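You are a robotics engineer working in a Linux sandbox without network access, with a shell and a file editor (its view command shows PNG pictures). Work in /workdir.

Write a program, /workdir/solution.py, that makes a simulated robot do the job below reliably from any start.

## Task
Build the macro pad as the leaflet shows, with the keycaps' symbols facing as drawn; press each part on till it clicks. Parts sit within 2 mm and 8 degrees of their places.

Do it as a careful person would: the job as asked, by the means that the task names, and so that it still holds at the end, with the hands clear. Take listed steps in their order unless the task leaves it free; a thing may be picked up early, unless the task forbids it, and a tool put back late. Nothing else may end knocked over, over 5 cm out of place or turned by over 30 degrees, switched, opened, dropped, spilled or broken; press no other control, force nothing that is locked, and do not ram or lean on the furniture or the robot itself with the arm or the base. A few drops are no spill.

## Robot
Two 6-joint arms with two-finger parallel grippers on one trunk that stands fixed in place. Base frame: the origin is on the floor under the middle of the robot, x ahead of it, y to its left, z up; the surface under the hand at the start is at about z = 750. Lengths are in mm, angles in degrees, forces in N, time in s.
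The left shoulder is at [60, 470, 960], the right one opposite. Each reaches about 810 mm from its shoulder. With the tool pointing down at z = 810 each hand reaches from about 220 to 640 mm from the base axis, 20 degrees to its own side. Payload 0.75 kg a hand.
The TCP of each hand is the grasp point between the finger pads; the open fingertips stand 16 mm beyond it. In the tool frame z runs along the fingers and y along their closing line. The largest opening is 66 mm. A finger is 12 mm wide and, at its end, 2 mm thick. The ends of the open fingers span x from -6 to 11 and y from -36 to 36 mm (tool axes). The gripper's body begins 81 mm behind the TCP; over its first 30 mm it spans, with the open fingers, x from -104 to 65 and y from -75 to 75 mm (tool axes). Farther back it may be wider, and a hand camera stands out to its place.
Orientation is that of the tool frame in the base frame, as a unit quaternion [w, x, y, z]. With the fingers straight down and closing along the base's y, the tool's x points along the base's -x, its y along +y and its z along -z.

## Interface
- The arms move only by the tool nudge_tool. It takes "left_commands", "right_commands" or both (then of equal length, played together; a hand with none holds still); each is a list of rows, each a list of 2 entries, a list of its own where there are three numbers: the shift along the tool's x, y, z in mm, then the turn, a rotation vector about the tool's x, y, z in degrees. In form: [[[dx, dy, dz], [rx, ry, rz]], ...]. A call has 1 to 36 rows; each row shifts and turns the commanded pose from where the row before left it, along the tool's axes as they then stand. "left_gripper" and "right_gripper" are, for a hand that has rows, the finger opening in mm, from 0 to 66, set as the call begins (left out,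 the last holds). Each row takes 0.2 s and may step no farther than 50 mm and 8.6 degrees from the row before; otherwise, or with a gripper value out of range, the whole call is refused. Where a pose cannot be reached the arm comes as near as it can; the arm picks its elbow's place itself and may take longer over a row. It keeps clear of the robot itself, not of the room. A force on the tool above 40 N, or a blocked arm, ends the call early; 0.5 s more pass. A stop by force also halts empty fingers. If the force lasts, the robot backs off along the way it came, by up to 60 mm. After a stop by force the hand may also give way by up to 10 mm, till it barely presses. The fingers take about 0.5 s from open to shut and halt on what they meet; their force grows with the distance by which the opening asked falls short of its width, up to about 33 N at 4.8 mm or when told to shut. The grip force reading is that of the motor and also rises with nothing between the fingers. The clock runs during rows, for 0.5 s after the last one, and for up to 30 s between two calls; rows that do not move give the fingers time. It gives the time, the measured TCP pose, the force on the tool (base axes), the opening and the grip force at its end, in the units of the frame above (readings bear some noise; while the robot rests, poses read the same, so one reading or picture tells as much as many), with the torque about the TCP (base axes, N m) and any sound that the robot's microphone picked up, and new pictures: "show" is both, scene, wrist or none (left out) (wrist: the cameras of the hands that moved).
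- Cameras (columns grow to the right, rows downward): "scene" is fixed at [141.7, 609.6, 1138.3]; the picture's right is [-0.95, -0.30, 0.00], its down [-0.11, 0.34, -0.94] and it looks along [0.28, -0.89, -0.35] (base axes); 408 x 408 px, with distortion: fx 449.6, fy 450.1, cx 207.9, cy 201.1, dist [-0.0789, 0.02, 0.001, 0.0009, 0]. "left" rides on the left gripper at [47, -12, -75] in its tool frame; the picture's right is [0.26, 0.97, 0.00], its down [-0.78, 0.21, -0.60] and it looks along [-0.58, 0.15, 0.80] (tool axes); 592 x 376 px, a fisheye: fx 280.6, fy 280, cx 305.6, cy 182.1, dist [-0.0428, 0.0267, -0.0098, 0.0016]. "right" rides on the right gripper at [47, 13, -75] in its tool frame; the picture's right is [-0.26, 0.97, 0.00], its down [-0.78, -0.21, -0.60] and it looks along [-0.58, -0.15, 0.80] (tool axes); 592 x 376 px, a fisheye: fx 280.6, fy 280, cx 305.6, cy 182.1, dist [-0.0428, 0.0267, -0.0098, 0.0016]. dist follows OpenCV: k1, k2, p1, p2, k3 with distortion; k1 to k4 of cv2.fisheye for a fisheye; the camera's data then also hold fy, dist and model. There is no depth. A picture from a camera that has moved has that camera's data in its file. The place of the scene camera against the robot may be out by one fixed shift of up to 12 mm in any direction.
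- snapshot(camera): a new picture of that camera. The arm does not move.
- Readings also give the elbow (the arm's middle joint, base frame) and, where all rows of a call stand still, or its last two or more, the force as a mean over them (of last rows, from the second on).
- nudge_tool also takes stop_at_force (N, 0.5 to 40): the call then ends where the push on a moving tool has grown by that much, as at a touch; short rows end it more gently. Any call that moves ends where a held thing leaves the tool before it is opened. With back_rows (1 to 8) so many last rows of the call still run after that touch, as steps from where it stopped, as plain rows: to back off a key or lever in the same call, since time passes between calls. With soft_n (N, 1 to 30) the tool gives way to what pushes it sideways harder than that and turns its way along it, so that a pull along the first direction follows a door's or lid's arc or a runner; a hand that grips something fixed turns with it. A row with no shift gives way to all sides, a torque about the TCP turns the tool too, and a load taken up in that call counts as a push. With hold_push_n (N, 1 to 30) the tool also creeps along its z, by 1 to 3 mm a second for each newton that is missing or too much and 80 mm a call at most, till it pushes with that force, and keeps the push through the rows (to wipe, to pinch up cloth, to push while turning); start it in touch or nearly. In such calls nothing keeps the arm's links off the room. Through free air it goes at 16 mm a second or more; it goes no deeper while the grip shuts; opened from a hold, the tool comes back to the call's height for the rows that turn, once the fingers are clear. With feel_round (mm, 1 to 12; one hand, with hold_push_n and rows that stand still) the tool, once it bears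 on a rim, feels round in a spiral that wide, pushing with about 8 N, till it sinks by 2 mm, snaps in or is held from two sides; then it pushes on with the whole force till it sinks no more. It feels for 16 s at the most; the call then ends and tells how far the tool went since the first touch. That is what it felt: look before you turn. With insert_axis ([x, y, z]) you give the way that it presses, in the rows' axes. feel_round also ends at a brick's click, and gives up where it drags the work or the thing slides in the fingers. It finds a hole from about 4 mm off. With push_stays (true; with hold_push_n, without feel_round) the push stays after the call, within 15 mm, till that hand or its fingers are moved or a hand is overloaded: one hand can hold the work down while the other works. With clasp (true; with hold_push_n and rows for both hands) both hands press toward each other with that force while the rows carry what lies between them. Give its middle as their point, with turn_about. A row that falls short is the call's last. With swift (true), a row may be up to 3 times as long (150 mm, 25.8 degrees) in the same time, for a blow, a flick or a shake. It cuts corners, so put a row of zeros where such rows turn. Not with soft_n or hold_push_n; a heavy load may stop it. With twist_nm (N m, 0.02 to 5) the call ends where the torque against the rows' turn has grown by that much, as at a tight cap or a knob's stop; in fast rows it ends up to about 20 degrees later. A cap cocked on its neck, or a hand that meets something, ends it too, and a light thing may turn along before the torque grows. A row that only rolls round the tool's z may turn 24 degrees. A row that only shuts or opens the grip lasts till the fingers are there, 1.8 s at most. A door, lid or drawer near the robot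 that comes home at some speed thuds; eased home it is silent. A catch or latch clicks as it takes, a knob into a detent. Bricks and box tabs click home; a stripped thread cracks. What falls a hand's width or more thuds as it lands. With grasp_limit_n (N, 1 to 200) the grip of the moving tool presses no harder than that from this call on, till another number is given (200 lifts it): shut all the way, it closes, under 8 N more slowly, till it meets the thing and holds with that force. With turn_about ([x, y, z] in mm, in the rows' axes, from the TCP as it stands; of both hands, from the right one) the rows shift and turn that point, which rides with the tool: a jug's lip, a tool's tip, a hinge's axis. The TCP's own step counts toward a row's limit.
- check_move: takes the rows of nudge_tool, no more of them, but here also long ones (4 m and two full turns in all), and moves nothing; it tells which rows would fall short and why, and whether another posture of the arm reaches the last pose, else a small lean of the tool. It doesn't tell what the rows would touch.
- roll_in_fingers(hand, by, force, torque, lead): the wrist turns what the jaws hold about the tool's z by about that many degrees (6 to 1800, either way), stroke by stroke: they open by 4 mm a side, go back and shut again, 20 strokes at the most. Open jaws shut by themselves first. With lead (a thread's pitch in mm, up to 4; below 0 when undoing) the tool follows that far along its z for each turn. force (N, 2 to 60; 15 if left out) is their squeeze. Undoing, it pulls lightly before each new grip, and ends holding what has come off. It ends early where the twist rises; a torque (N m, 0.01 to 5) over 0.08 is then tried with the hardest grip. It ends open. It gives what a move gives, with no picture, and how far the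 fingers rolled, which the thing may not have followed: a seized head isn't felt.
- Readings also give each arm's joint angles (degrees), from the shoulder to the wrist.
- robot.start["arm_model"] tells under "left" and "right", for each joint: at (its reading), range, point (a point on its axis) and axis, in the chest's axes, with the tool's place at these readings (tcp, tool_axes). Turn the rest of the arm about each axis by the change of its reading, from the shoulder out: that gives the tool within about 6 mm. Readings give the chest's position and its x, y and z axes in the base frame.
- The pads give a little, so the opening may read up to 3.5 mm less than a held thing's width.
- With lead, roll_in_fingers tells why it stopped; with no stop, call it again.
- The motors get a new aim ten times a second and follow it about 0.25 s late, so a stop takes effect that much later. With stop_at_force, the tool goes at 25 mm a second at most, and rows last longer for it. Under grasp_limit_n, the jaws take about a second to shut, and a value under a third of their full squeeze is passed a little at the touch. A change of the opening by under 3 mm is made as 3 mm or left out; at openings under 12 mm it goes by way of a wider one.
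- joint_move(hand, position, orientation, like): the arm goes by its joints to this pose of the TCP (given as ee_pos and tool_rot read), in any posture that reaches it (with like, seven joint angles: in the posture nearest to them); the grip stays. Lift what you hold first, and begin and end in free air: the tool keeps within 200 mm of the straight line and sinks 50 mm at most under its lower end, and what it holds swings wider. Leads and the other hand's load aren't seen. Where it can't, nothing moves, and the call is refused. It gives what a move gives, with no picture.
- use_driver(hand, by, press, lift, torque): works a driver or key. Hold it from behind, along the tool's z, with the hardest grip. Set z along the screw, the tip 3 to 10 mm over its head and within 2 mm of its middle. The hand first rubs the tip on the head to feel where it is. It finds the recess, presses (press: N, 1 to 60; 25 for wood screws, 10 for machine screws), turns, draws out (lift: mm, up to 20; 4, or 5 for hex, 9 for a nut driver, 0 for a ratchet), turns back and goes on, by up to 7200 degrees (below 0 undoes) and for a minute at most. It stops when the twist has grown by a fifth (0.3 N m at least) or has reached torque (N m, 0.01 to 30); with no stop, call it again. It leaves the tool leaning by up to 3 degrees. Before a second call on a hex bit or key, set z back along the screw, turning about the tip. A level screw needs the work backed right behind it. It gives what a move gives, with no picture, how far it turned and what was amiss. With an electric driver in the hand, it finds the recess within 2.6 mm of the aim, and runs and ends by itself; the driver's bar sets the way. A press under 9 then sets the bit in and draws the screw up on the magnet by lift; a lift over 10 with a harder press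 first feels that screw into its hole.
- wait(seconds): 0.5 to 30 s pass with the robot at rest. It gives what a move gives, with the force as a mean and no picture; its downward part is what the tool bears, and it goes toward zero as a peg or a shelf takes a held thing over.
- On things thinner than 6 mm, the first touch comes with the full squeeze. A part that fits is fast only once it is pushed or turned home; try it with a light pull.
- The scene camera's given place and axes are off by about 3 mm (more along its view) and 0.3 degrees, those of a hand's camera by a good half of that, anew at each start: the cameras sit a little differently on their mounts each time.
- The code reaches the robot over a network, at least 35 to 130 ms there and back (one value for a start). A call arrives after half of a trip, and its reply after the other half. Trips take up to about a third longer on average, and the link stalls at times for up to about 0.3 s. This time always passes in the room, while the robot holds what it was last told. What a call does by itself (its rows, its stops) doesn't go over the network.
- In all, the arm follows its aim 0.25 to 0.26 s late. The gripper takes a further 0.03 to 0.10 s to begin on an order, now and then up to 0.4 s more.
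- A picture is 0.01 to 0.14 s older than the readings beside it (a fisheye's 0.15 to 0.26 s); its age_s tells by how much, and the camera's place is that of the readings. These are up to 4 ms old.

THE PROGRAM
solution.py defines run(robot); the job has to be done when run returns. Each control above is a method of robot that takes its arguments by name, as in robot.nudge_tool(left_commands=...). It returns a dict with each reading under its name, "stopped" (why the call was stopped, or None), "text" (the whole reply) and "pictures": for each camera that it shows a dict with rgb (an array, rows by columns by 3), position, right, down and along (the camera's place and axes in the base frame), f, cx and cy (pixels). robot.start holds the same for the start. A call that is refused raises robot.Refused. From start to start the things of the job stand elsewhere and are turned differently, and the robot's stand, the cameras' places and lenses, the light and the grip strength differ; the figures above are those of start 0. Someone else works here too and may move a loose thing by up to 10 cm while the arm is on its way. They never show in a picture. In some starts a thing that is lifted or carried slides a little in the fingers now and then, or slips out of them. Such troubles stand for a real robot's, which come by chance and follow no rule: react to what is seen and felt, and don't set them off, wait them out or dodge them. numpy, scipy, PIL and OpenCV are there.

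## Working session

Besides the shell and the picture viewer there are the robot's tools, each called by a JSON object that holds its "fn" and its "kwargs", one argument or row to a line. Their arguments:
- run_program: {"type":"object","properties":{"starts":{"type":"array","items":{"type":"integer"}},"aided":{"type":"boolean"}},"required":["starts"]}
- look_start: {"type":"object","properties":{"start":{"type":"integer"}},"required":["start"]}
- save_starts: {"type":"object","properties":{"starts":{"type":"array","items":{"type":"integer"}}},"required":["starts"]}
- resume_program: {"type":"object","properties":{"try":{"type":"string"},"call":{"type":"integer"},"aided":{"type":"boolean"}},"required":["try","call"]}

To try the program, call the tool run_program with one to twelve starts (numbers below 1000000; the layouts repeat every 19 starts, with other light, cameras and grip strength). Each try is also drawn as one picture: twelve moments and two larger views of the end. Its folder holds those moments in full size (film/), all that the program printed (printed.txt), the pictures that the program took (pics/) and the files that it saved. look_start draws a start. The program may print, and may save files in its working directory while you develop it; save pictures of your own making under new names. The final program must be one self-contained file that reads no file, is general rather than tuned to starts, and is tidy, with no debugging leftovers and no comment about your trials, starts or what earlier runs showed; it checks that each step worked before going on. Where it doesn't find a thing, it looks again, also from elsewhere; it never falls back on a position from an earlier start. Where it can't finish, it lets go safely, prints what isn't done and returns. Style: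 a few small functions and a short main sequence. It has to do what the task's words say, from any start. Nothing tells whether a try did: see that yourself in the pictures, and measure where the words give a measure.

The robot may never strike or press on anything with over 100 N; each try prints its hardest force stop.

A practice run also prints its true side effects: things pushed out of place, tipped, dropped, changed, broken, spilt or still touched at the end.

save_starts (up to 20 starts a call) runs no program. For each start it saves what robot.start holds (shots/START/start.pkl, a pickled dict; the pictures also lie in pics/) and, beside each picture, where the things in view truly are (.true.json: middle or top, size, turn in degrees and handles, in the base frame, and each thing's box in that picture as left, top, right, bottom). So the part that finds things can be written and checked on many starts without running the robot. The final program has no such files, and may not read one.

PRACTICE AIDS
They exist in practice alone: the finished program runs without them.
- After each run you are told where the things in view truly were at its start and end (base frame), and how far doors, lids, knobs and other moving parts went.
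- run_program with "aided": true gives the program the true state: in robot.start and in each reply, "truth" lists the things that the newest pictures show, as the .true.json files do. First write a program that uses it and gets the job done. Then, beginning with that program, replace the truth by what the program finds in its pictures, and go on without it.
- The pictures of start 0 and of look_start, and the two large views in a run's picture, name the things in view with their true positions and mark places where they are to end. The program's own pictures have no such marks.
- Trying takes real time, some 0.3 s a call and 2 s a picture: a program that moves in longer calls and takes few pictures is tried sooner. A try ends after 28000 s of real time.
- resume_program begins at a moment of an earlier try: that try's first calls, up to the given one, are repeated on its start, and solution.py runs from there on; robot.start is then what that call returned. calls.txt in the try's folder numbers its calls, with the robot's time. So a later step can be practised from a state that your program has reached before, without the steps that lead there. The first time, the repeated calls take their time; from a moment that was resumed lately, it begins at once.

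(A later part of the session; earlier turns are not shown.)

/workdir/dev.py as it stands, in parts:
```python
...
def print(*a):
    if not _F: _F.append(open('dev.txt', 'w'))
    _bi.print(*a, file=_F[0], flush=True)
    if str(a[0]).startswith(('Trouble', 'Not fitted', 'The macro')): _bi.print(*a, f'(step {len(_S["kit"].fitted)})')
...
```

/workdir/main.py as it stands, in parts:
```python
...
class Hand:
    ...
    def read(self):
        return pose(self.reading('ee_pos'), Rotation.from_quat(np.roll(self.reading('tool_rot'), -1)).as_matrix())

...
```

View /workdir/v/m.png

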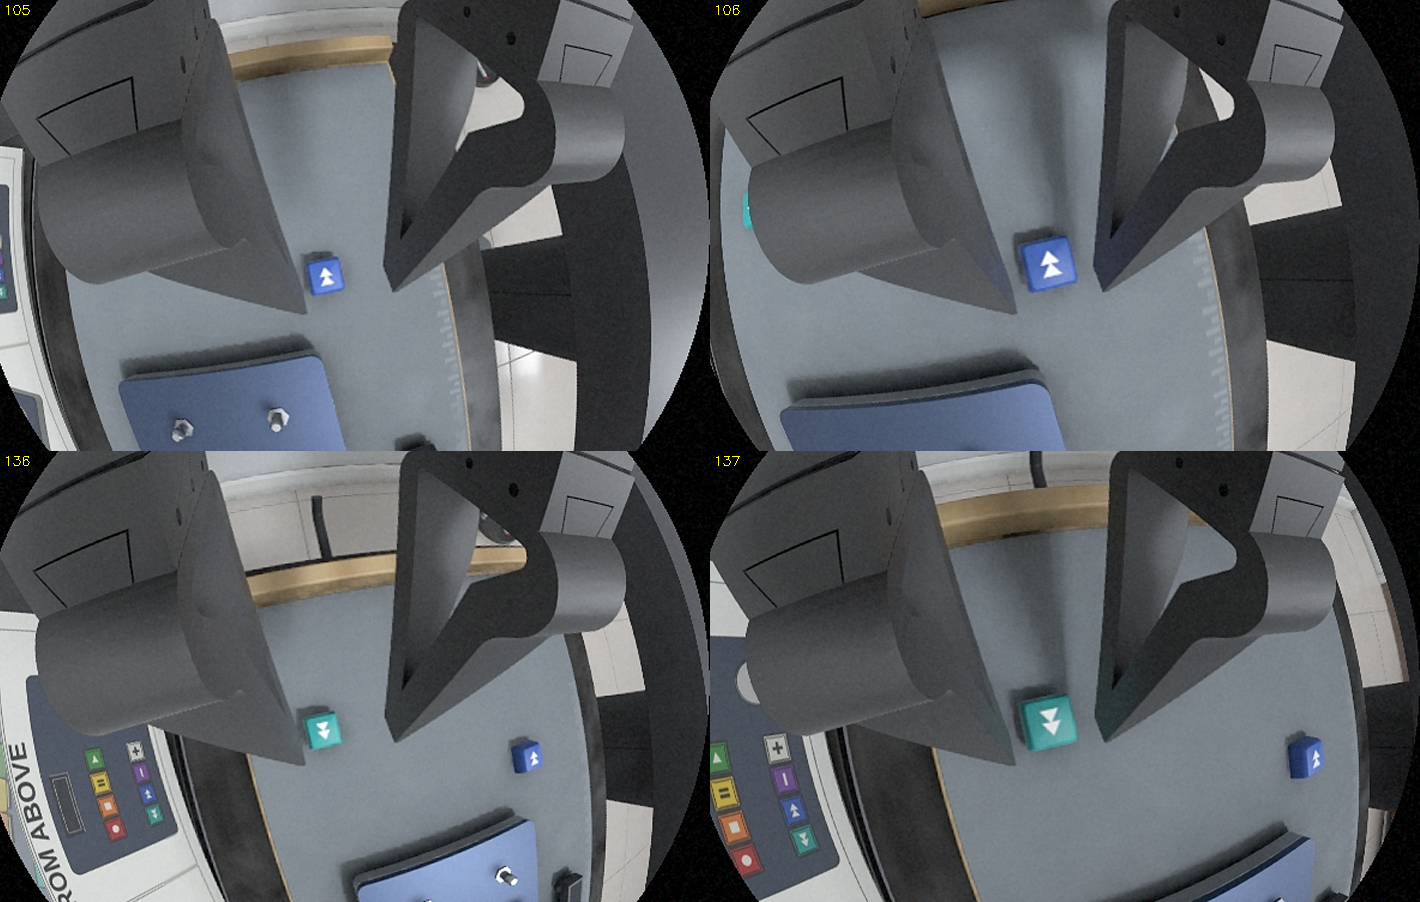

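```bash
cd /workdir && cat > t22.py <<'EOF'
import glob,re
for f in sorted(glob.glob('runs/027_*/dev.txt')):
    T=open(f).read().split('=====')[1:]
    for b in T:
        L=b.split('\n')
        if 'keycap' not in L[0]: continue
        looks=[l for l in L if 'look#' in l and 'keycap' in l]
        pre=b.split('GRIP')[0];res='STOP' if 'force on the tool passed' in pre.split('sight')[0] else 'ok'
        def g(l): 
            m=re.search(r'err \[(.*?)\].*keycap \[(.*?)\].*tip \[(.*?)\]',l);return [list(map(float,x.split())) for x in m.groups()]
        if len(looks)>1 and f[14:16] in('19','26','35'):
            a,c=g(looks[0]),g(looks[1]);print(f[14:16],L[0].split()[1],res,a[1][:2],'errz',a[0][2],c[0][2],'rot',a[0][3:],c[0][3:],'tip',a[2][2],c[2][2])
EOF
python t22.py
```

```text
19 green ok [444.9, -301.4] errz 1.2 -1.1 rot [1.0, -0.8, -1.2] [0.8, -0.6, -1.3] tip 73.0 12.7
19 yellow STOP [324.3, -252.9] errz 0.4 -1.0 rot [1.1, -0.1, -1.2] [0.6, -0.3, -1.4] tip 72.9 19.0
19 yellow STOP [320.3, -249.6] errz 0.9 -0.2 rot [1.0, -0.3, -1.2] [0.4, -0.5, -1.3] tip 77.2 16.8
19 yellow ok [315.5, -247.4] errz 0.7 -1.3 rot [1.2, -0.1, -1.2] [0.7, -0.2, -1.3] tip 77.6 16.7
19 orange ok [445.7, -201.3] errz 1.0 -0.7 rot [1.1, -0.2, -1.1] [1.2, -0.2, -1.3] tip 70.0 20.5
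19 red STOP [383.4, -296.4] errz 1.4 2.1 rot [1.3, 0.2, -1.2] [1.3, 0.2, -1.2] tip 74.1 22.0
19 red ok [387.4, -299.7] errz 0.6 -1.8 rot [0.9, -0.7, -1.2] [0.9, -0.7, -1.3] tip 74.9 15.8
19 purple ok [387.1, -250.3] errz 0.0 -2.0 rot [2.7, -0.9, -1.1] [2.1, -0.9, -1.1] tip 71.7 17.3
19 blue STOP [326.3, -202.1] errz 0.7 2.8 rot [1.2, -0.1, -1.4] [0.9, 0.3, -1.3] tip 72.1 23.0
19 blue STOP [326.6, -201.4] errz 2.0 3.3 rot [0.5, -0.0, -1.4] [0.5, 0.2, -1.3] tip 76.6 20.5
19 blue STOP [326.7, -201.4] errz 1.6 3.3 rot [0.7, -0.1, -1.4] [0.5, 0.3, -1.3] tip 76.1 21.3
19 teal STOP [447.1, -249.3] errz 4.9 4.8 rot [0.4, -1.2, -1.8] [0.1, -1.5, -2.3] tip 79.0 17.4
19 teal STOP [448.6, -249.3] errz 2.0 4.9 rot [0.8, -0.5, -1.1] [0.3, -1.4, -2.3] tip 77.8 24.1
19 teal STOP [448.9, -249.1] errz 1.8 -0.3 rot [0.9, -0.4, -1.0] [0.8, -0.5, -1.2] tip 77.8 19.0
26 green ok [444.5, -201.2] errz 2.6 2.1 rot [0.8, -2.6, 0.9] [0.6, -2.5, 1.0] tip 76.9 17.4
26 yellow ok [324.6, -151.4] errz 3.6 2.8 rot [1.3, -2.2, 0.8] [0.6, -2.4, 0.7] tip 71.5 20.0
26 orange STOP [445.5, -99.6] errz 3.9 7.6 rot [0.5, -1.8, 1.2] [-0.7, -3.7, 0.8] tip 67.3 27.5
26 orange ok [444.9, -101.0] errz 4.2 3.0 rot [1.2, -2.5, 1.6] [0.9, -2.4, 1.5] tip 78.0 20.8
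26 red ok [385.6, -195.5] errz 5.0 1.5 rot [1.5, -1.9, 1.5] [0.9, -2.6, 1.3] tip 71.7 18.4
26 white ok [385.1, -100.8] errz 4.5 3.2 rot [0.6, -1.9, 1.2] [0.4, -2.1, 1.2] tip 70.4 21.7
26 purple ok [385.2, -146.0] errz 3.8 2.6 rot [0.6, -1.9, 1.2] [0.6, -2.4, 1.2] tip 69.4 19.5
26 blue STOP [324.7, -101.1] errz 9.6 9.9 rot [0.1, -0.2, 1.5] [0.2, -0.3, 1.4] tip 76.1 22.9
26 blue STOP [325.0, -100.4] errz 4.5 7.3 rot [0.3, -2.2, 1.4] [0.2, -2.3, 1.4] tip 78.6 23.3
26 blue STOP [325.3, -100.1] errz 4.1 6.7 rot [1.2, -2.1, 1.3] [1.0, -2.1, 1.4] tip 77.6 23.5
26 teal STOP [445.5, -147.7] errz 6.5 7.2 rot [-0.1, -2.6, 1.4] [-0.9, -3.3, 0.8] tip 78.6 20.0
26 teal STOP [446.8, -147.7] errz 6.3 7.1 rot [0.3, -3.2, 1.2] [-0.3, -3.6, 0.7] tip 80.6 20.7
26 teal STOP [446.9, -146.8] errz 5.9 6.7 rot [0.2, -2.7, 1.4] [-0.4, -3.2, 0.8] tip 79.1 21.7
35 green ok [435.7, -161.6] errz 1.0 -1.2 rot [0.5, -0.1, -0.4] [0.6, 0.1, -0.3] tip 80.0 18.2
35 yellow ok [314.7, -114.0] errz -0.7 -1.3 rot [0.4, 0.3, -0.2] [0.2, 0.0, -0.5] tip 73.9 20.3
35 orange ok [434.1, -61.5] errz 0.3 -0.8 rot [0.6, -0.0, -0.5] [0.5, 0.0, -0.5] tip 69.9 20.6
35 red ok [375.4, -160.6] errz 0.4 -0.8 rot [0.4, 0.1, -0.3] [0.5, -0.1, -0.5] tip 81.4 22.3
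35 purple ok [374.8, -111.4] errz -0.3 -1.3 rot [0.6, -0.1, -0.2] [0.6, -0.3, -0.3] tip 73.7 23.1
35 blue STOP [313.9, -63.1] errz -0.4 3.1 rot [0.3, 0.6, -0.3] [0.1, 0.7, -0.2] tip 73.0 27.4
35 blue STOP [314.0, -61.9] errz -0.2 2.2 rot [0.0, 0.5, -0.5] [0.0, 0.4, -0.3] tip 78.2 21.7
35 blue STOP [314.1, -61.6] errz -0.3 3.5 rot [-0.0, 0.4, -0.3] [-0.2, 0.8, -0.3] tip 76.2 24.1
35 teal STOP [435.0, -109.1] errz 0.8 4.6 rot [-0.1, 0.1, -0.3] [-0.6, -1.0, -1.5] tip 77.5 22.7
35 teal STOP [435.1, -109.1] errz 0.9 4.6 rot [-0.1, 0.1, -0.2] [-0.6, -0.9, -1.4] tip 77.0 24.3
35 teal STOP [435.3, -108.8] errz 1.4 4.8 rot [-0.3, 0.0, -0.3] [-0.7, -0.9, -1.5] tip 80.4 22.6
```

```bash
cd /workdir && cat > t23.py <<'EOF'
import glob,re,sys
pat,kind=sys.argv[1],sys.argv[2]
for f in sorted(glob.glob(f'runs/{pat}/dev.txt')):
    T=open(f).read().split('=====')[1:]
    for b in T:
        L=b.split('\n')
        if kind not in L[0]: continue
        out=[f.split('start')[1][:-8],L[0].split()[0],L[0].split()[1][:3]];first=True
        for l in L:
            if l.startswith('  GRIP'):
                m=re.search(r'GRIP (\w)\w+ ([\d.]+) [\d.]+ moved \[(.*?)\] (\(.*?\)|None) tip \[(.*?)\]',l);t=m[5].split()
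                out.append(f"G{m[1]}{m[2]}{m[4].replace(' ','').replace(chr(39),'')[:-4]}) z{float(t[2]):.1f}")
            elif l.startswith('     hold'):
                m=re.search(r'hold ([\d.]+) \[(.*?)\] tip \[(.*?)\] open ([\d.]+)',l);r=m[2].split();t=m[3].split();last=f"h{float(m[1]):.1f} piv{float(r[3]):.0f} rol{float(r[4]):.0f} y{t[1]} z{t[2]}"
                if first: out.append(last);first=False
            elif l.startswith('  PUSH'):
                m=re.search(r'(feel|\d+) \[(.*?)\] .* dt ([\d.]+) clicked (\w)',l);r=m[2].split()
                out.append((f"[{last.split(' ',1)[1]}] " if m[1]=='feel' else '')+f"P{m[1][:2]}:{r[2]},{float(m[3]):.0f}s{m[4]}")
            elif l.startswith('Trouble'): out.append('!'+('LEFT' if 'left the tool' in l else 'FORCE' if 'limit' in l else l[-12:]))
        print(' '.join(out)[:230])
EOF
python t23.py '027_*' switch
```

```text
19 3 swi Gl12.7(10.5,3,s) z10.9 h0.8 piv-0 rol-0 y-5.2 z11.8 [piv0 rol0 y-5.2 z11.7] Pfe:-0.4,13sF P20:-1.,3sF !id not click Gl13.0(10.5,3,s) z11.7 !LEFT Gl0.0(10.5,3,s) z11.7
19 3 swi Gl12.9(11.5,4.5,f) z11.1 h1.0 piv-8 rol-1 y-4.9 z11.4 [piv-9 rol-1 y-4.6 z9.3] Pfe:0.2,4sT
19 4 swi Gl12.9(11.5,3,s) z11.6 h1.0 piv-10 rol-0 y-3.2 z12.4 [piv-10 rol-2 y-3.2 z12.4] Pfe:-3.,5sT
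19 5 swi Gl13.2(10.5,3,s) z10.4 h1.0 piv-4 rol-1 y-1.4 z10.8 [piv-6 rol-2 y-1.2 z8.8] Pfe:1.,5sT
19 6 swi Gl12.9(11.5,4.5,s) z11.6 h0.9 piv-10 rol-3 y-3.8 z12.3 [piv-11 rol-3 y-3.8 z12.4] Pfe:-2.8,5sT
19 7 swi Gl13.0(10.5,4.5,f) z10.0 h1.0 piv-10 rol-2 y-3.9 z11.5 [piv-11 rol-1 y-4. z12.2] Pfe:-3.3,3sT
19 8 swi Gl14.6(10.5,4.5,s) z10.6 Gl12.9(10.5,4.5,s) z10.5 h0.8 piv-10 rol-2 y-3.5 z10.7 [piv-14 rol-0 y-4. z13.8] Pfe:-4.7,9sT
19 9 swi Gl13.0(10.5,4.5,f) z10.3 h0.9 piv-10 rol-2 y-3.9 z11.6 [piv-11 rol-0 y-3.9 z11.7] Pfe:-2.4,6sT !as not found !as not found !as not found
20 0 swi Gl14.0(10.5,4.5,s) z9.7 Gl12.9(10.5,4.5,s) z10.7 h0.9 piv-8 rol-2 y-4.6 z11.6 [piv-2 rol-1 y-4.4 z9.8] Pfe:1.4,4sT
20 1 swi Gl12.6(11.5,3,f) z11.0 h0.9 piv-6 rol1 y-3.1 z11.6 [piv-8 rol1 y-2.9 z10.2] Pfe:-0.3,5sT
20 2 swi Gl12.6(10.5,3,s) z10.9 h1.0 piv-8 rol-1 y-4.7 z12.1 [piv-9 rol-0 y-4.6 z11.6] Pfe:-2.1,4sT
20 3 swi Gl12.9(11.5,4.5,s) z11.8 h1.0 piv-5 rol-0 y-3.8 z11.4 [piv-7 rol-1 y-3.5 z9.4] Pfe:0.4,5sT
20 4 swi Gl12.9(11.5,3,f) z11.9 h1.0 piv-5 rol0 y-3.6 z11.7 [piv-6 rol-2 y-3.5 z10.4] Pfe:-0.1,5sT
20 5 swi Gl12.9(10.5,4.5,f) z9.9 h0.8 piv-7 rol-2 y-4.9 z10.7 [piv-10 rol-2 y-4.3 z8.2] Pfe:1.2,3sT
20 6 swi Gl12.9(11.5,3,f) z11.9 h0.9 piv-10 rol-2 y-3.5 z13. [piv-12 rol-1 y-3.6 z13.7] Pfe:-4.1,15sT
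20 7 swi Gl13.2(10.5,3,f) z9.8 h0.9 piv-10 rol-4 y-2.7 z11.4 [piv-10 rol-2 y-2.6 z11.1] Pfe:-1.1,8sT
22 0 swi Gl13.0(10.5,3,s) z10.2 h0.9 piv-0 rol-3 y-2.5 z10.7 [piv-2 rol-4 y-2.5 z9.6] Pfe:4.7,17sF P1:5.2,1sF !id not click Gl13.2(10.5,3,s) z9.6 [piv-0 rol-2 y-3. z8.1] Pfe:1.6,7sT
22 1 swi Gl13.0(10.5,3,s) z10.3 h0.8 piv-0 rol-4 y-2.3 z10.1 [piv1 rol-5 y-2.3 z8.8] Pfe:0.9,5sT
22 2 swi Gl12.8(11.5,4.5,s) z11.2 h0.8 piv-8 rol-3 y-4.3 z11.9 [piv-10 rol-1 y-4.1 z10.8] Pfe:-1.2,5sT
22 3 swi Gl12.8(10.5,4.5,f) z10.7 h0.9 piv-14 rol-2 y-4.5 z9.8 [piv-3 rol1 y-4.9 z11.6] Pfe:-1.6,6sF P20:-1.2,2sF !id not click Gl13.0(10.5,4.5,f) z11.6 [piv6 rol3 y-7.1 z10.1] Pfe:0.4,6sF P20:-0.1,2sF !id not click Gl12.8(10.5,4.
22 3 swi Gl12.8(11.5,4.5,f) z11.3 !LEFT P6:-16.7,2sF
22 3 swi Gl12.8(11.5,4.5,s) z11.8 h0.9 piv-9 rol-1 y-5.4 z12.4 [piv-9 rol0 y-5.5 z12.4] Pfe:-3.8,9sT
22 4 swi Gl12.8(10.5,3,s) z10.7 h0.8 piv-6 rol-1 y-3.3 z11. [piv-9 rol-1 y-3. z9.2] Pfe:0.5,5sT
22 5 swi Gl12.8(11.5,3,s) z11.7 h0.9 piv-10 rol-3 y-3.5 z12.3 [piv-11 rol1 y-3.7 z12.9] Pfe:-4.1,14sT !as not found !as not found !as not found
25 2 swi Gl12.9(10.5,4.5,f) z9.7 h0.9 piv-6 rol-0 y-4.5 z10.2 [piv-7 rol-0 y-4.3 z8.4] Pfe:0.8,13sF P20:1.,2sF !id not click Gl13.1(10.5,4.5,f) z8.4 [piv-24 rol3 y-5. z5.9] Pfe:1.8,18sF P20:1.7,2sF !id not click Gl13.1(10.5,4.5,f)
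25 2 swi Gl12.8(11.5,4.5,f) z11.4 h1.0 piv-5 rol0 y-3.6 z11.6 [piv-2 rol1 y-3.5 z10.] Pfe:-0.6,5sT
25 3 swi Gl12.8(11.5,3,f) z11.7 h0.8 piv-11 rol-7 y-3.6 z12.4 [piv-11 rol-2 y-3.2 z10.6] Pfe:-1.3,5sT
25 4 swi Gl12.9(10.5,4.5,s) z10.3 h0.9 piv-7 rol-3 y-4.7 z11.5 [piv-8 rol-0 y-4.5 z10.4] Pfe:-1.5,5sT
25 5 swi Gl13.8(10.5,3,f) z10.1 Gl12.8(10.5,3,f) z12.1 h0.8 piv-9 rol-2 y-3.3 z12.1 [piv-11 rol-3 y-3. z10.4] Pfe:-1.1,5sT
25 6 swi Gl12.9(11.5,3,s) z10.7 h0.9 piv-7 rol-1 y-3.2 z11.2 [piv-8 rol-0 y-2.9 z9.5] Pfe:-0.8,12sT
25 7 swi Gl12.8(11.5,4.5,f) z11.6 !LEFT Gl0.0(11.5,4.5,f) z11.6
25 7 swi Gl12.8(10.5,4.5,f) z11.4 h0.9 piv-12 rol-2 y-4.5 z12.4 [piv-14 rol-0 y-4.7 z13.5] Pfe:-5.,5sT
25 8 swi Gl12.9(10.5,4.5,s) z9.7 h1.0 piv-11 rol-1 y-5. z11. [piv-11 rol-1 y-5. z11.3] Pfe:-2.1,7sT !as not found !as not found !as not found
26 0 swi Gl12.9(10.5,3,f) z10.3 h0.9 piv2 rol-1 y-3.1 z10.7 [piv-0 rol-1 y-3. z10.1] Pfe:0.2,4sT
26 1 swi Gl12.9(10.5,3,s) z10.4 h0.9 piv-3 rol-1 y-2.5 z11. [piv-4 rol0 y-2.4 z10.6] Pfe:0.,5sT
26 2 swi Gl12.6(11.5,3,f) z11.4 h0.8 piv-3 rol0 y-2.9 z11.7 [piv-5 rol-1 y-2.7 z11.5] Pfe:-0.2,4sT
26 3 swi Gl12.9(10.5,3,s) z10.2 h0.9 piv1 rol-0 y-2.2 z10.2 [piv-0 rol0 y-2.2 z9.] Pfe:0.4,5sT
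26 4 swi Gl12.9(10.5,4.5,s) z10.1 h0.8 piv-5 rol-2 y-5.1 z10.9 [piv-8 rol-2 y-5.2 z11.7] Pfe:-1.2,3sT
26 5 swi Gl12.6(11.5,3,f) z11.4 h0.9 piv-6 rol-1 y-3.6 z11.7 [piv-9 rol-1 y-3.4 z10.6] Pfe:0.8,3sT
26 6 swi Gl12.9(10.5,3,f) z10.5 h0.9 piv-7 rol-2 y-2.9 z11.2 [piv-10 rol-2 y-2.7 z10.4] Pfe:0.6,7sT
26 7 swi Gl12.9(10.5,4.5,s) z9.7 h0.8 piv-8 rol-3 y-3.8 z10.1 [piv-10 rol-1 y-3.4 z8.4] Pfe:1.5,4sT
27 2 swi Gl12.7(10.5,3,s) z10.9 h0.9 piv-5 rol-1 y-2.7 z11.3 [piv-4 rol-1 y-2.6 z9.6] Pfe:0.6,7sT
27 3 swi Gl12.7(11.5,3,f) z12.1 h0.9 piv-5 rol0 y-3. z12.1 [piv-3 rol1 y-3. z10.9] Pfe:-0.3,7sT
27 4 swi Gl13.0(11.5,3,f) z11.1 h0.9 piv-3 rol-1 y-2.7 z10.6 [piv-4 rol-1 y-2.5 z8.9] Pfe:1.,4sT
27 5 swi Gl12.7(11.5,4.5,f) z11.6 h0.9 piv-13 rol-1 y-3.1 z9.9 [piv-10 rol-1 y-3. z8.7] Pfe:2.5,4sT
27 6 swi Gl13.8(10.5,4.5,f) z9.9 Gl12.7(10.5,4.5,f) z11.4 h1.0 piv-18 rol-1 y-4.3 z10.6 [piv-25 rol-3 y-3. z8.4] Pfe:1.1,3sT
27 7 swi Gl14.6(11.5,4.5,s) z10.5 Gl12.7(11.5,4.5,s) z11.8 h0.9 piv-6 rol-2 y-4.9 z12.5 [piv-5 rol-2 y-4.9 z12.1] Pfe:-1.4,3sT
27 8 swi Gl12.7(10.5,3,f) z10.9 h1.0 piv-10 rol-2 y-2.8 z12.2 [piv-10 rol-2 y-2.8 z11.9] Pfe:-0.7,8sT
27 9 swi Gl12.7(11.5,3,f) z11.5 h0.9 piv-10 rol-2 y-3.6 z10.5 [piv-12 rol-2 y-3.2 z8.6] Pfe:3.,3sT
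32 0 swi !LEFT
32 0 swi Gl12.5(11.5,3,f) z11.2 h0.9 piv-2 rol-0 y-2.7 z11.9 [piv-1 rol-0 y-2.7 z10.3] Pfe:0.,6sT
32 1 swi Gl11.8(11.5,3,f) z11.2 Gl12.5(11.5,3,f) z10.6 h0.9 piv1 rol-0 y-2.5 z10.9 [piv-2 rol0 y-2.4 z11.1] Pfe:-0.2,6sT
32 2 swi Gl12.9(11.5,4.5,s) z11.7 h0.9 piv-2 rol0 y-4.5 z11.9 [piv-3 rol1 y-4.4 z11.3] Pfe:-1.,8sT
32 3 swi Gl12.9(10.5,4.5,f) z10.8 h0.9 piv-2 rol-1 y-4.9 z11.1 [piv-3 rol-1 y-4.9 z10.] Pfe:-0.5,6sT
32 4 swi Gl12.9(11.5,4.5,s) z10.6 h0.8 piv1 rol-2 y-4.1 z11.2 [piv0 rol-0 y-4. z9.] Pfe:0.2,6sT
32 5 swi Gl12.5(10.5,3,f) z11.4 h0.9 piv-8 rol-1 y-3.7 z12.7 [piv-10 rol-2 y-3.6 z12.1] Pfe:-1.1,8sT
32 6 swi Gl12.9(10.5,4.5,f) z10.3 h1.0 piv-8 rol-1 y-4.1 z11.2 [piv-9 rol-1 y-3.9 z10.] Pfe:-0.3,7sT
35 3 swi Gl13.9(10.5,3,s) z10.1 Gl13.0(10.5,3,s) z10.6 h0.9 piv-3 rol1 y-2.4 z11.5 [piv-2 rol0 y-2.5 z11.2] Pfe:0.4,3sT
35 4 swi Gl13.2(10.5,3,s) z10.6 h0.8 piv-1 rol-1 y-3.4 z9.8 [piv-3 rol1 y-3.1 z8.9] Pfe:1.1,4sT
35 5 swi Gl13.0(11.5,4.5,s) z11.2 h0.9 piv1 rol-2 y-4.9 z11.4 [piv-0 rol2 y-4.7 z9.9] Pfe:0.5,6sT
35 6 swi Gl12.8(10.5,3,f) z10.9 h0.9 piv2 rol0 y-2.7 z10.7 [piv-0 rol0 y-2.5 z10.6] Pfe:-0.6,4sT
35 7 swi Gl13.0(10.5,3,f) z11.2 h0.9 piv0 rol2 y-3. z10.9 [piv-1 rol2 y-3. z9.5] Pfe:0.4,3sT
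35 8 swi Gl12.8(11.5,4.5,f) z11.7 !LEFT Gl0.0(11.5,4.5,f) z11.7
35 8 swi Gl12.8(11.5,3,s) z11.2 h0.8 piv-12 rol-0 y-3.2 z10.2 [piv-13 rol-2 y-2.8 z8.6] Pfe:3.4,6sT
35 9 swi Gl12.8(11.5,4.5,s) z11.7 h0.9 piv-0 rol-7 y-6. z13.6 [piv-1 rol-9 y-6. z13.2] Pfe:-0.4,3sT !as not found !as not found
35 10 swi !where it was
```

```bash
cd /workdir && show(){ awk -v n="$2" '/^=====/{c++} c==n' runs/027_start$1/dev.txt | grep -v "sight#\|SURVEY\|mount" | sed 's/the commanded pose is now the measured one//; s/stopped in row//' | cut -c1-175 | head -${3:-40}; echo; }; show 19 4 32; show 22 1 18; show 22 4 34; show 25 4 34
```

```text
===== 3 switch [ 6.  52.1] c158 [(528, 'left')]
  look#28 c161 t=228 [0.92, 1.0] err [-0.1 -0.1 -0.9 -1.5  1.8  4.1] switch [432.7 124.1 755.5] 0.3 tip [-3.9 -4.  75.9]
  look#29 c163 t=231 [0.89, 0.94] err [ 0.4  0.1 -0.4 -1.2  1.7  4.1] switch [432.7 124.1 755.5] 0.3 tip [ 1.3 -6.7 30.5]
     settle 4 [-0.3  -0.06 -0.71] lag [-0.8  5.3 -6.6]
  look#30 c168 t=236 [0.83, 0.82] err [ 1.   0.1 -0.5 -0.9  1.8  4.1] switch [432.7 124.1 755.5] 0.8 tip [ 0.7 -2.7 10.9]
     settle 13 [ 0.06 -0.17  0.42] lag [ 1.3  0.6 -0.2]
  look#31 c182 t=247 [0.8, 0.82] err [ 0.8 -0.2 -1.1 -0.9  1.8  4.1] switch [432.8 124.1 755.5] -0.2 tip [-0.3 -3.1  9.4]
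     settle 5 [ 0.13  0.79 -0.11] lag [3.2 1.2 1. ]
  look#32 c188 t=252 [0.82, 0.82] err [ 0.8 -0.1 -0.9 -0.9  1.9  4.1] switch [432.7 124.1 755.5] 0.5 tip [-0.  -3.7 10.9]
  GRIP left 12.7 27.3 moved [ 0.9 -1.8  1.2] (10.5, 3, 'slow') tip [-0.08 -3.71 10.91] key switch [436.0, 126.0, 768.0] yaw -88.0 tilt 0
  look#33 c193 t=261 [0.81, 0.8] err [-0.3 -0.4 -0.8 -1.1  2.7  3.5] pad [392.3 -90.8 772.3] -0.0 tip 
     hold 0.8 [-3.5  1.9 56.5 -0.5 -0.2  0.6] tip [-0.  -5.2 11.8] open 12.7 key switch [397.0, -35.0, 833.0] yaw -89.0 tilt 1
  look#34 c195 t=263 [0.79, 0.8] err [ 0.  -0.3 -0.7 -1.1  2.5  3.8] pad [392.3 -90.9 772.3] -0.1 tip 
     hold 0.89 [ 1.9  0.6 20.3 -0.1 -0.2  2.3] tip [ 0.  -5.2 12. ] open 12.7 key switch [403.0, -37.0, 797.0] yaw -88.0 tilt 1
     settle 17 [0.2  0.   0.21] lag [2.4 0.4 0.4]
  look#35 c213 t=279 [0.8, 0.8] err [-0.1 -0.2 -1.  -1.3  2.3  3.8] pad [392.3 -90.9 772.3] -0.1 tip 
     hold 0.95 [-0.2 -0.1  6.6  0.2  0.5  2.1] tip [-0.  -5.2 11.7] open 12.7 key switch [401.0, -37.0, 783.0] yaw -88.0 tilt 1
   TEXT the left tool went since the first touch: [-0.2, -1.3, -3.9]
   TEXT  3 (left hand): it sank and bears again, or is held from two sides; 
  PUSH c214 switch feel [ 0.1 -2.5 -0.4 -2.1 -0.3 -0.3] [-2.5, 4.0, 4.5] 13.0 dt 12.9 clicked False
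   TEXT  10 (left hand): the force on the tool changed by as much as was asked; the commanded pose now lies on the row's line, as far along as the tool got
  PUSH c215 switch 20 [ 0.4 -3.8 -1.  -2.3 -0.5 -0.2] [-1.3, 0.0, 3.2] 13.0 dt 2.7 clicked False
Trouble: the switch did not click
  GRIP left 13.0 27.1 moved [ 0.2 -0.3  1.3] (10.5, 3, 'slow') tip [-0.04 -5.18 11.66] key switch [398.0, -33.0, 817.0] yaw -91.0 tilt 10
Trouble: a move was stopped ( 4 (left hand): the held thing left the tool; )
  GRIP left 0.0 21.5 moved [-0.1  0.  -0.1] (10.5, 3, 'slow') tip [-0.04 -5.18 11.66] key switch [435.0, 21.0, 768.0] yaw -90.0 tilt 0

===== 0 switch [ 6.  52.1] c39 [(528, 'left')]
  look#11 c42 t=82 [0.71, 0.94] err [-6.8 -1.5  0.2  2.3 -0.1 -5.8] switch [433.8 125.1 761.6] -0.6 tip [-5.6 -8.9 84.1]
  look#12 c44 t=85 [0.65, 0.94] err [-6.6 -2.3  0.9  2.  -0.1 -6.3] switch [433.7 125.1 761.6] 0.5 tip [-2.  -4.9 28.4]
     settle 4 [-0.01  0.47 -0.14] lag [ 2.8  2.4 -2.5]
  look#13 c49 t=90 [0.61, 0.77] err [-6.3 -2.7  2.6  1.9 -0.5 -6.4] switch [433.7 125.  761.6] -0.3 tip [ 0.6 -3.9 12.1]
     settle 22 [-1.1   1.64 -1.13] lag [ 0.   2.6 -0.7]
  look#14 c72 t=108 [0.63, 0.78] err [-6.5 -2.9  2.   1.8 -0.4 -6.5] switch [433.7 125.  761.6] -0.9 tip [ 0.8 -4.7 11. ]
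     settle 3 [0.02 0.97 0.44] lag [1.1 3.  0.9]
  look#15 c76 t=112 [0.6, 0.8] err [-6.7 -3.   1.1  1.6 -0.3 -6.5] switch [433.9 125.  761.6] -0.0 tip [-0.6 -4.   9.2]
     settle 9 [ 0.25 -0.6   0.29] lag [ 2.4 -1.2  4.6]
  GRIP left 13.0 32.4 moved [ 0.  -0.5  1.2] (10.5, 3, 'slow') tip [ 0.05 -2.41 10.21] key switch [435.0, 126.0, 769.0] yaw -90.0 tilt 1
  look#16 c90 t=128 [0.42, 0.71] err [-6.7 -3.  -4.   1.6 -0.3 -6.5] pad [386.8 -83.8 778.4] -1.8 tip 
     hold 0.89 [ 3.2 -7.7 52.4 -0.5 -2.9  2.3] tip [ 0.  -2.5 10.7] open 13.0 key switch [403.0, -31.0, 831.0] yaw -88.0 tilt 3
  look#17 c92 t=131 [0.44, 0.73] err [-6.7 -3.  -3.2  1.6 -0.3 -6.5] pad [388.1 -82.5 778.4] -1.5 tip 
     hold 0.91 [-0.3 -4.4 23.3  0.3 -4.3  0.4] tip [-0.1 -2.6 10.4] open 13.0 key switch [399.0, -27.0, 802.0] yaw -90.0 tilt 2
     settle 4 [ 0.04 -0.08 -0.28] lag [-0.1  3.1 -7. ]
  look#18 c97 t=136 [0.43, 0.68] err [-6.7 -3.  -2.8  1.6 -0.3 -6.5] pad [388.7 -81.3 778.4] -1.3 tip 
     hold 0.95 [-0.6 -1.1  7.8 -0.1 -3.4  0.3] tip [-0.2 -2.6  9.6] open 13.0 key switch [399.0, -23.0, 785.0] yaw -90.0 tilt 2

===== 3 switch [ 6.  -5.1] c379 [(577, 'left')]
  look#57 c381 t=468 [0.51, 0.59] err [-8.6 -3.6 -2.6  3.1 -0.5 -6.5] switch [431.6  55.3 762.1] -2.1 tip [ 1.1 -3.1 66.7]
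  look#58 c383 t=471 [0.43, 0.92] err [-8.6 -3.6 -2.1  3.1 -0.5 -6.5] switch [431.9  52.1 762.1] -0.5 tip [ 0.9 -3.4 31.9]
     settle 13 [-0.19 -0.13  0.31] lag [ 1.8  1.6 -3.4]
  look#59 c397 t=483 [0.49, 0.7] err [-8.6 -3.6 -1.6  3.1 -0.5 -6.5] switch [431.7  52.5 762.1] -1.3 tip [ 0.3 -4.8 10.7]
  GRIP left 12.8 31.7 moved [ 0.1 -0.2  0.1] (10.5, 4.5, 'fast') tip [-0.11 -4.8  10.66] key switch [436.0, 56.0, 768.0] yaw -88.0 tilt 2
  look#60 c401 t=490 [0.66, 0.99] err [-7.2 -2.8 -2.7  3.4 -0.6 -6.3] pad [386.8 -96.6 778.9] -1.4 tip 
     hold 0.93 [ -0.4  -2.3  56.6 -13.7  -1.6   1.2] tip [-0.4 -4.5  9.8] open 12.8 key switch [400.0, -94.0, 831.0] yaw -88.0 tilt 15
  look#61 c403 t=492 [0.75, 0.96] err [-8.2 -3.1 -2.7  3.2 -0.7 -6.5] pad [386.8 -96.7 778.9] -1.4 tip 
     hold 0.98 [  0.1  -3.1  25.5 -13.4  -1.6   1.9] tip [-0.5 -4.3  9.2] open 12.8 key switch [400.0, -95.0, 799.0] yaw -88.0 tilt 15
     settle 22 [ 0.53 -0.57  0.42] lag [-1.8 -1.  -3.1]
  look#62 c426 t=512 [0.81, 0.94] err [-7.1 -6.4 -2.5  3.3 -0.6 -6.8] pad [386.8 -96.7 778.9] -1.4 tip 
     hold 0.98 [ 0.3 -0.9  5.1 -3.2 -0.6  1.2] tip [-0.3 -4.8 10.8] open 12.8 key switch [399.0, -91.0, 781.0] yaw -90.0 tilt 4
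     settle 22 [-0.17  0.7  -0.01] lag [-1.3  0.5 -1.3]
  look#63 c449 t=530 [0.81, 0.94] err [-6.8 -6.7 -2.6  3.4 -0.6 -6.7] pad [386.8 -96.6 778.9] -1.4 tip 
     hold 1.0 [ 0.2 -0.8  5.5 -2.7  0.3  0.1] tip [-0.1 -4.8 11.2] open 12.8 key switch [399.0, -90.0, 781.0] yaw -90.0 tilt 4
     settle 9 [-0.13  0.28 -0.95] lag [ 0.  -0.9  2.3]
  look#64 c459 t=538 [0.79, 0.95] err [-6.7 -7.  -2.4  3.4 -0.6 -6.7] pad [386.8 -96.6 778.9] -1.4 tip 
     hold 1.0 [ 0.1 -0.7  7.3 -3.1  0.6 -0.1] tip [-0.  -4.9 11.6] open 12.8 key switch [399.0, -90.0, 784.0] yaw -90.0 tilt 4
   TEXT the left tool went since the first touch: [-1.1, 0.3, -6.9]
   TEXT  3 (left hand): it sank and bears again, or is held from two sides; 
  PUSH c460 switch feel [ 1.8 -3.1 -1.6 -6.2 -0.4 -0.9] [0.2, 1.2, 3.6] 13.0 dt 6.2 clicked False
   TEXT  9 (left hand): the force on the tool changed by as much as was asked; the commanded pose now lies on the row's line, as far along as the tool got
  PUSH c461 switch 20 [ 2.6 -3.4 -1.2 -6.6 -0.4 -0.9] [-4.9, 5.7, 1.6] 13.0 dt 2.3 clicked False
Trouble: the switch did not click
  GRIP left 13.0 32.2 moved [ 0.3 -0.1  1.4] (10.5, 4.5, 'fast') tip [-0.02 -4.86 11.64] key switch [399.0, -88.0, 833.0] yaw -90.0 tilt 4
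  look#82 c505 t=629 [0.88, 0.99] err [ 0.3  6.6 -3.7  3.3 -0.8 -5.1] pad [392.  -83.  777.9] -0.3 tip 
     hold 0.89 [-0.1  8.2 58.8  3.5 -1.   2.2] tip [ 0.2 -6.9 11.6] open 13.0 key switch [398.0, -81.0, 837.0] yaw -87.0 tilt 6
  look#83 c507 t=631 [0.88, 0.99] err [-0.5  6.  -3.3  3.4 -0.7 -5.3] pad [392.  -83.  777.9] -0.3 tip 
     hold 0.88 [-1.7  1.3 21.4  4.5  1.5  1.1] tip [ 0.2 -6.9 11.3] open 13.0 key switch [397.0, -88.0, 800.0] yaw -89.0 tilt 6
     settle 22 [-0.63  1.27 -1.48] lag [-1.3  1.3 -3.8]
  look#84 c530 t=650 [0.91, 0.97] err [-1.1  5.9 -3.6  3.2 -0.7 -5.4] pad [392.  -83.  777.9] -0.3 tip 
     hold 0.98 [-0.  -1.   8.5  4.9  3.   0.4] tip [ 0.2 -7.1 10.4] open 13.0 key switch [399.0, -90.0, 786.0] yaw -89.0 tilt 6
     settle 8 [-0.11  0.02 -0.36] lag [ 1.4  1.1 -3.8]

===== 1 large knob [-29 -47] c343 [(503, 'right'), (512, 'right'), (574, 'left'), (585, 'left')]
  look#86 c345 t=568 [0.9, 0.98] err [ 4.6  0.9  2.9  0.3  0.7 -1.1] large knob [288.7  99.5 756.9] 0.6 tip [ 2.5  2.7 73.9]
  look#87 c347 t=570 [0.86, 1.0] err [ 5.2  0.7  4.4  0.4  1.4 -1.1] large knob [288.6  99.6 756.9] 0.6 tip [ 3.8  1.5 23.5]
     settle 6 [0.21 0.78 0.03] lag [-1.5  4.7  2.6]
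  look#88 c354 t=576 [0.83, 1.0] err [ 5.2  0.8  3.7  0.5  1.7 -1.1] large knob [288.6  99.6 756.9] 0.9 tip [0.8 2.2 5.4]
  GRIP right 28.4 27.5 moved [0.2 1.1 0.2] (6, 3, 'slow') tip [0.88 2.12 5.39] key switch [351.0, 107.0, 768.0] yaw -90.0 tilt 0
  look#89 c360 t=587 [0.93, 0.95] err [ 1.9 -2.1  1.1  0.4  0.4 -1.2] pad [ 371.2 -106.1  774.7] -0.7 tip 
     hold 0.99 [-2.3 -1.  41.6  2.  -1.5 -0.3] tip [0.9 1.4 5.7] open 28.4 white keycap [363.0, -222.0, 764.0] yaw -90.0 tilt 0
  look#90 c362 t=589 [0.94, 0.95] err [ 1.7 -2.2  1.   0.2  0.2 -1.3] pad [ 371.2 -106.1  774.7] -0.6 tip 
     hold 0.99 [-1.4 -1.5 23.4  3.7 -0.3  0.1] tip [0.9 1.3 5.8] open 28.4 white keycap [363.0, -222.0, 764.0] yaw -90.0 tilt 0
     settle 13 [-0.48  0.45  1.09] lag [-2.  -1.1 -0.3]
  look#91 c376 t=601 [0.93, 0.94] err [ 1.6 -2.4  1.4  0.1  0.2 -1.2] pad [ 371.2 -106.   774.7] -0.6 tip 
     hold 0.99 [ 0.2 -0.7 12.1  4.3 -0.5  0.1] tip [0.9 1.2 5.8] open 28.4 white keycap [363.0, -222.0, 764.0] yaw -90.0 tilt 0
   TEXT the right tool went since the first touch: [0.5, 1.0, -5.5]
   TEXT heard: snap
   TEXT  3 (right hand): it sank and bears again, or is held from two sides; 
  PUSH c377 large knob feel [ 1.3  3.7 -6.6  6.3 -1.7  0.1] [-1.2, -1.5, 1.5] 27.0 dt 5.0 clicked True
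```

```bash
cd /workdir && python t23.py '027_*' knob; python t23.py '027_*' display;  python t23.py '027_*' keycap | grep -v FORCE | cut -c1-170
```

```text
19 1 sma Gr18.5(6,3,f) z5.3 h0.9 piv-2 rol1 y3.4 z3.9 [piv-1 rol-2 y3.4 z3.1] Pfe:-4.6,7sT
19 2 lar Gr28.4(6,3,f) z6.3 h1.0 piv1 rol-2 y2.4 z6.4 [piv3 rol-1 y2.2 z6.4] Pfe:-7.1,11sT
25 0 sma Gr18.4(6,3,f) z5.7 h0.9 piv0 rol0 y2.7 z3.1 [piv1 rol-0 y2.9 z2.3] Pfe:-3.6,6sT
25 1 lar Gr28.4(6,3,s) z5.4 h1.0 piv2 rol-2 y1.4 z5.7 [piv4 rol-0 y1.2 z5.8] Pfe:-6.6,5sT
26 15 sma Gl18.5(6,3,f) z6.0 h0.7 piv-0 rol1 y-3.3 z5.1 [piv-2 rol0 y-3.5 z3.9] Pfe:3.2,10sT
26 16 lar Gl28.5(6,3,s) z5.7 h0.8 piv0 rol-0 y-2.8 z4.5 [piv1 rol-4 y-3. z4.] Pfe:4.9,4sF P20:4.9,2sF !id not click Gl28.1(6,3,s) z4.0 [piv-1 rol-8 y-5.2 z2.9] Pfe:-5.6,9sT
27 1 sma Gr18.5(6,3,f) z6.0 !where it was Gr18.5(6,3,f) z6.0 h0.9 piv-2 rol-0 y4.1 z5.1 [piv-2 rol-2 y4.4 z4.6] Pfe:-7.7,4sF P20:-7.8,2sF !id not click Gr15.3(6,3,f) z4.6 P6:-20.,2sF
27 1 sma !where it was
27 1 lar !where it was
27 1 lar Gl28.3(6,3,f) z6.0 !where it was Gl28.3(6,3,f) z6.0 P6:-20.9,1sF
27 1 lar Gl28.6(6,3,s) z6.2 h0.7 piv-5 rol1 y-1.6 z6.5 [piv-4 rol-2 y-2.3 z3.9] Pfe:-5.9,6sT
32 14 sma Gr18.2(6,3,f) z6.6 h0.7 piv1 rol0 y2.1 z4.1 [piv5 rol1 y1.7 z2.6] Pfe:-4.4,13sF P20:-4.1,2sF !id not click Gr17.5(6,3,f) z2.5 [piv1 rol-2 y3.9 z0.5] Pfe:-2.5,19sF P20:-2.4,2sF !id not click Gr17.5(6,3,f) z0.5 P6:-22.7,2s
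32 14 sma Gr18.2(6,3,s) z5.0 h0.9 piv4 rol0 y2.1 z2.3 [piv-4 rol-2 y3.3 z3.3] Pfe:-4.2,8sF P20:-4.3,3sF P20:-3.7,2sF !id not click P6:-25.3,2sF !FORCE !FORCE
35 1 sma !where it was
35 1 sma Gl18.7(6,3,s) z5.3 h0.8 piv-1 rol2 y-2.6 z5.1 [piv-1 rol0 y-2.7 z3.3] Pfe:-5.1,8sT
35 2 lar Gl28.6(6,3,f) z6.8 h0.8 piv-1 rol2 y-2.4 z5.3 [piv-1 rol-2 y-2.4 z4.8] Pfe:1.3,12sT
19 0 dis Gr16.0(11.5,3,f) z11.0 h0.8 piv8 rol1 y1.9 z8.4 [piv-1 rol4 y2.4 z9.1] Pfe:1.,18sF P20:-0.2,2sT
25 0 dis Gr16.0(11.5,3,s) z10.7 h0.7 piv-2 rol2 y3.6 z10.4 [piv3 rol3 y3.5 z10.1] Pfe:4.3,18sF P20:1.5,3sF !id not click Gr16.0(11.5,3,s) z10.1 [piv-18 rol4 y6.1 z7.8] Pfe:6.,18sF P20:5.7,2sF !id not click Gr16.0(11.5,3,s) z7.8 P6
25 0 dis Gr16.0(11.5,3,f) z11.8 h0.7 piv2 rol3 y3.7 z10.6 [piv3 rol3 y3.7 z10.4] Pfe:4.,18sF P20:4.,2sF !id not click P6:-11.9,2sF
26 14 dis Gl15.9(11.5,3,f) z11.4 h0.7 piv-8 rol4 y-3.3 z10.4 [piv-9 rol7 y-3.2 z10.2] Pfe:0.1,18sF P20:-1.,2sT
27 0 dis Gr15.6(11.5,3,f) z12.4 h0.7 piv-8 rol4 y3.1 z11.1 [piv-6 rol5 y3. z11.4] Pfe:0.5,5sF P20:-0.4,2sF !id not click Gr15.9(11.5,3,f) z11.3 [piv-9 rol4 y5. z10.1] Pfe:0.8,18sF P20:-0.1,2sT
32 13 dis Gl15.6(11.5,3,s) z11.9 h0.7 piv5 rol2 y-3.9 z12.2 [piv6 rol4 y-3.9 z11.9] Pfe:-0.3,8sT
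35 0 dis !where it was
35 0 dis !where it was
35 0 dis Gl15.8(11.5,3,f) z11.4 h0.7 piv-1 rol-1 y-0.9 z6.8 [piv-7 rol-4 y-0.3 z4.5] Pfe:7.5,3sT
19 10 gre Gr16.7(2,1.5,s) z1.7 h0.8 piv-1 rol-0 y1. z3.7 [piv0 rol1 y0.8 z4.8] Pfe:-2.9,18sF P20:-3.9,2sT
19 11 yel Gr16.7(2,3,s) z2.7 h0.9 piv2 rol1 y3.1 z4. [piv2 rol2 y3.1 z4.6] Pfe:-3.,18sF P20:-4.8,2sT
19 12 ora Gr16.4(2,1.5,f) z1.6 h0.9 piv0 rol0 y1.2 z3.9 [piv2 rol1 y1. z4.7] Pfe:-3.5,18sT
19 13 red Gr16.2(2,1.5,f) z1.7 h0.8 piv0 rol-1 y0.5 z3.9 [piv1 rol1 y0.4 z7.1] Pfe:-6.1,8sT
19 14 pur Gr16.2(2,1.5,f) z2.1 h1.0 piv-0 rol0 y2.1 z4.3 [piv3 rol1 y2. z4.8] Pfe:-3.2,4sT
20 8 gre Gr16.8(2,3,f) z1.6 h0.9 piv-1 rol-4 y2.2 z1.9 [piv-1 rol-5 y2. z2.3] Pfe:-4.5,8sT
20 9 yel Gr16.5(2,1.5,f) z1.4 h0.8 piv-2 rol-1 y1.3 z6.1 [piv-1 rol-5 y1.2 z8.3] Pfe:-1.1,6sT
20 10 ora !where it was
20 10 ora Gr16.5(2,1.5,s) z2.3 h1.0 piv0 rol-0 y1.4 z4. [piv2 rol2 y1.3 z5.4] Pfe:-5.2,10sT
20 11 whi Gr16.5(2,1.5,s) z2.8 h0.8 piv7 rol0 y-0.4 z3.1 [piv1 rol0 y0.5 z3.1] Pfe:-2.4,6sT
20 12 pur Gr16.5(2,1.5,f) z1.6 h1.0 piv-0 rol0 y1.1 z3.4 [piv1 rol1 y0.9 z4.2] Pfe:-3.3,9sT
22 6 yel Gr16.5(2,1.5,f) z1.7 h1.0 piv-2 rol2 y1.2 z4. [piv0 rol3 y1.1 z4.7] Pfe:-3.8,18sF P20:-4.6,2sT
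22 7 ora Gr16.5(2,1.5,f) z2.0 h0.9 piv-2 rol2 y1.4 z2.9 [piv1 rol2 y1.1 z5.5] Pfe:-5.3,15sT
22 8 red Gr16.5(2,3,s) z2.0 h1.0 piv-3 rol2 y2.5 z4. [piv-2 rol-0 y2.6 z3.2] Pfe:-3.7,10sT
22 9 pur Gr16.5(2,3,s) z1.3 h1.0 piv-2 rol1 y3.3 z1.9 [piv-2 rol0 y3.6 z1.] Pfe:-1.,7sT
22 10 blu Gr16.5(2,3,s) z1.9 h1.0 piv-2 rol2 y3.1 z3.5 [piv1 rol2 y2.8 z4.2] Pfe:-4.7,11sT
22 11 tea Gr17.2(2,1.5,s) z3.3 h0.8 piv-2 rol1 y8.3 z3.5 [piv-0 rol4 y8.2 z4.7] Pfe:-8.9,18sF P20:-10.1,2sF !id not click Gr16.5(2,1.5,s) z4.7 [piv-4 rol-2 y8.6 z10.5] Pf
25 9 gre Gr16.5(2,3,s) z1.5 h0.8 piv-1 rol-0 y3.3 z3.9 [piv-1 rol-1 y3.4 z3.7] Pfe:-2.5,10sT
25 10 yel Gr16.3(2,1.5,f) z2.0 !LEFT P6:-25.1,2sF !d was missed !d was missed !d was missed
26 8 gre Gr16.3(2,1.5,s) z1.8 h0.9 piv0 rol0 y2. z4.4 [piv-0 rol1 y1.9 z4.6] Pfe:-4.2,18sT
26 9 yel Gr16.6(2,3,f) z2.4 h1.0 piv2 rol3 y2.7 z4.2 [piv2 rol3 y2.5 z4.2] Pfe:-4.3,7sT
26 10 ora Gr16.6(2,3,s) z1.6 h0.9 piv1 rol-0 y3.1 z3.6 [piv2 rol1 y3. z4.7] Pfe:-4.2,7sT
26 11 red Gr16.6(2,1.5,s) z2.7 h0.8 piv-1 rol-0 y1.7 z6. [piv0 rol1 y1.5 z8.8] Pfe:-5.,11sT
26 12 whi Gr16.3(2,3,s) z2.0 h1.0 piv-0 rol-0 y1.8 z2.2 [piv-1 rol-1 y1.8 z2.] Pfe:-1.2,11sT
26 13 pur Gr16.6(2,3,s) z2.3 h1.0 piv1 rol2 y4.1 z4.5 [piv3 rol2 y4. z4.7] Pfe:-4.3,10sT
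27 10 gre Gr16.4(2,1.5,s) z2.0 !where it was Gr16.4(2,1.5,s) z2.0 h0.8 piv0 rol0 y1.7 z2.7 [piv-1 rol1 y1.8 z5.6] Pfe:-5.6,4sT
27 11 yel Gr16.4(2,3,f) z1.8 !LEFT Gr0.0(2,3,f) z1.8 !as not found
27 11 ora Gr16.1(2,3,s) z2.0 h0.8 piv-1 rol-1 y4.7 z5.3 [piv2 rol1 y4.6 z6.9] Pfe:-6.,10sT
27 12 red Gr16.4(2,1.5,f) z1.2 !where it was Gr16.4(2,1.5,f) z1.2 h1.0 piv-3 rol-1 y2.7 z3.1 [piv-1 rol2 y2.3 z6.1] Pfe:-6.,14sT !as not found
27 13 whi Gr16.1(2,3,f) z2.0 h1.0 piv-3 rol0 y2.9 z2.5 [piv-1 rol-0 y2.9 z3.2] Pfe:-2.1,8sT
27 14 pur Gr16.1(2,1.5,f) z2.1 h0.9 piv-4 rol-0 y1.6 z4.2 [piv0 rol2 y1.3 z5.6] Pfe:-5.7,15sT
27 15 blu Gr16.6(2,3,s) z2.8 h1.0 piv-2 rol1 y4.5 z3.9 [piv1 rol3 y4.1 z3.1] Pfe:-4.3,12sT
32 7 gre Gr16.7(2,3,s) z1.5 h0.5 piv-1 rol-0 y3.5 z1.5 ! the fingers Gr16.3(2,3,s) z1.5 ! the fingers Gr16.3(2,3,s) z1.5 P6:-20.5,1sF
32 7 gre Gr16.3(2,1.5,f) z1.8 h0.9 piv1 rol-3 y1. z3.5 [piv1 rol-1 y0.7 z4.2] Pfe:-4.1,7sT
32 8 ora Gr16.7(2,1.5,f) z1.1 h0.9 piv2 rol-5 y0.9 z1.2 [piv-1 rol-3 y1.1 z1.5] Pfe:-2.4,5sT
32 9 whi Gr16.3(2,3,s) z1.9 h0.8 piv0 rol-2 y2.8 z3.5 [piv-0 rol-3 y2.9 z2.3] Pfe:-0.6,6sT
32 10 pur Gr16.3(2,1.5,f) z1.1 h0.9 piv0 rol-2 y1.3 z2.9 [piv2 rol-0 y1. z3.5] Pfe:-2.8,8sT
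32 11 blu Gr16.3(2,3,s) z1.3 h0.8 piv0 rol-3 y2.3 z3.2 [piv3 rol-1 y1.9 z3.6] Pfe:-4.6,10sT
32 12 tea Gr16.3(2,1.5,s) z1.5 h0.9 piv1 rol-0 y0.9 z3.2 [piv2 rol0 y0.8 z4.4] Pfe:-3.9,14sT
35 10 gre Gr16.5(2,3,s) z1.9 h1.0 piv-1 rol1 y3.6 z4.8 [piv-1 rol2 y3.6 z5.7] Pfe:-2.7,18sF P20:-10.1,3sT P20:-10.4,2sT
35 11 yel Gr16.5(2,1.5,f) z2.6 h1.0 piv-1 rol0 y2.1 z4.9 [piv1 rol2 y1.9 z6.1] Pfe:-3.1,18sF P20:-3.4,2sF !id not click Gr16.3(2,1.5,f) z6.1 [piv0 rol2 y2.4 z6.1] Pfe:-5.
35 12 ora Gr16.7(2,1.5,s) z2.3 h0.8 piv1 rol0 y2.6 z3.9 [piv2 rol2 y2.4 z6.4] Pfe:-4.7,10sF P20:-4.6,2sF !id not click Gr16.5(2,1.5,s) z6.4 [piv-3 rol3 y2.6 z5.3] Pfe:-4.
35 13 red Gr16.5(2,1.5,s) z1.1 h0.9 piv-1 rol0 y2.3 z3.2 [piv0 rol1 y2.1 z5.4] Pfe:-5.3,8sT
35 14 pur Gr16.5(2,1.5,f) z2.4 h0.9 piv-2 rol0 y1.3 z4.4 [piv-0 rol1 y1.3 z3.9] Pfe:-2.4,8sT
```

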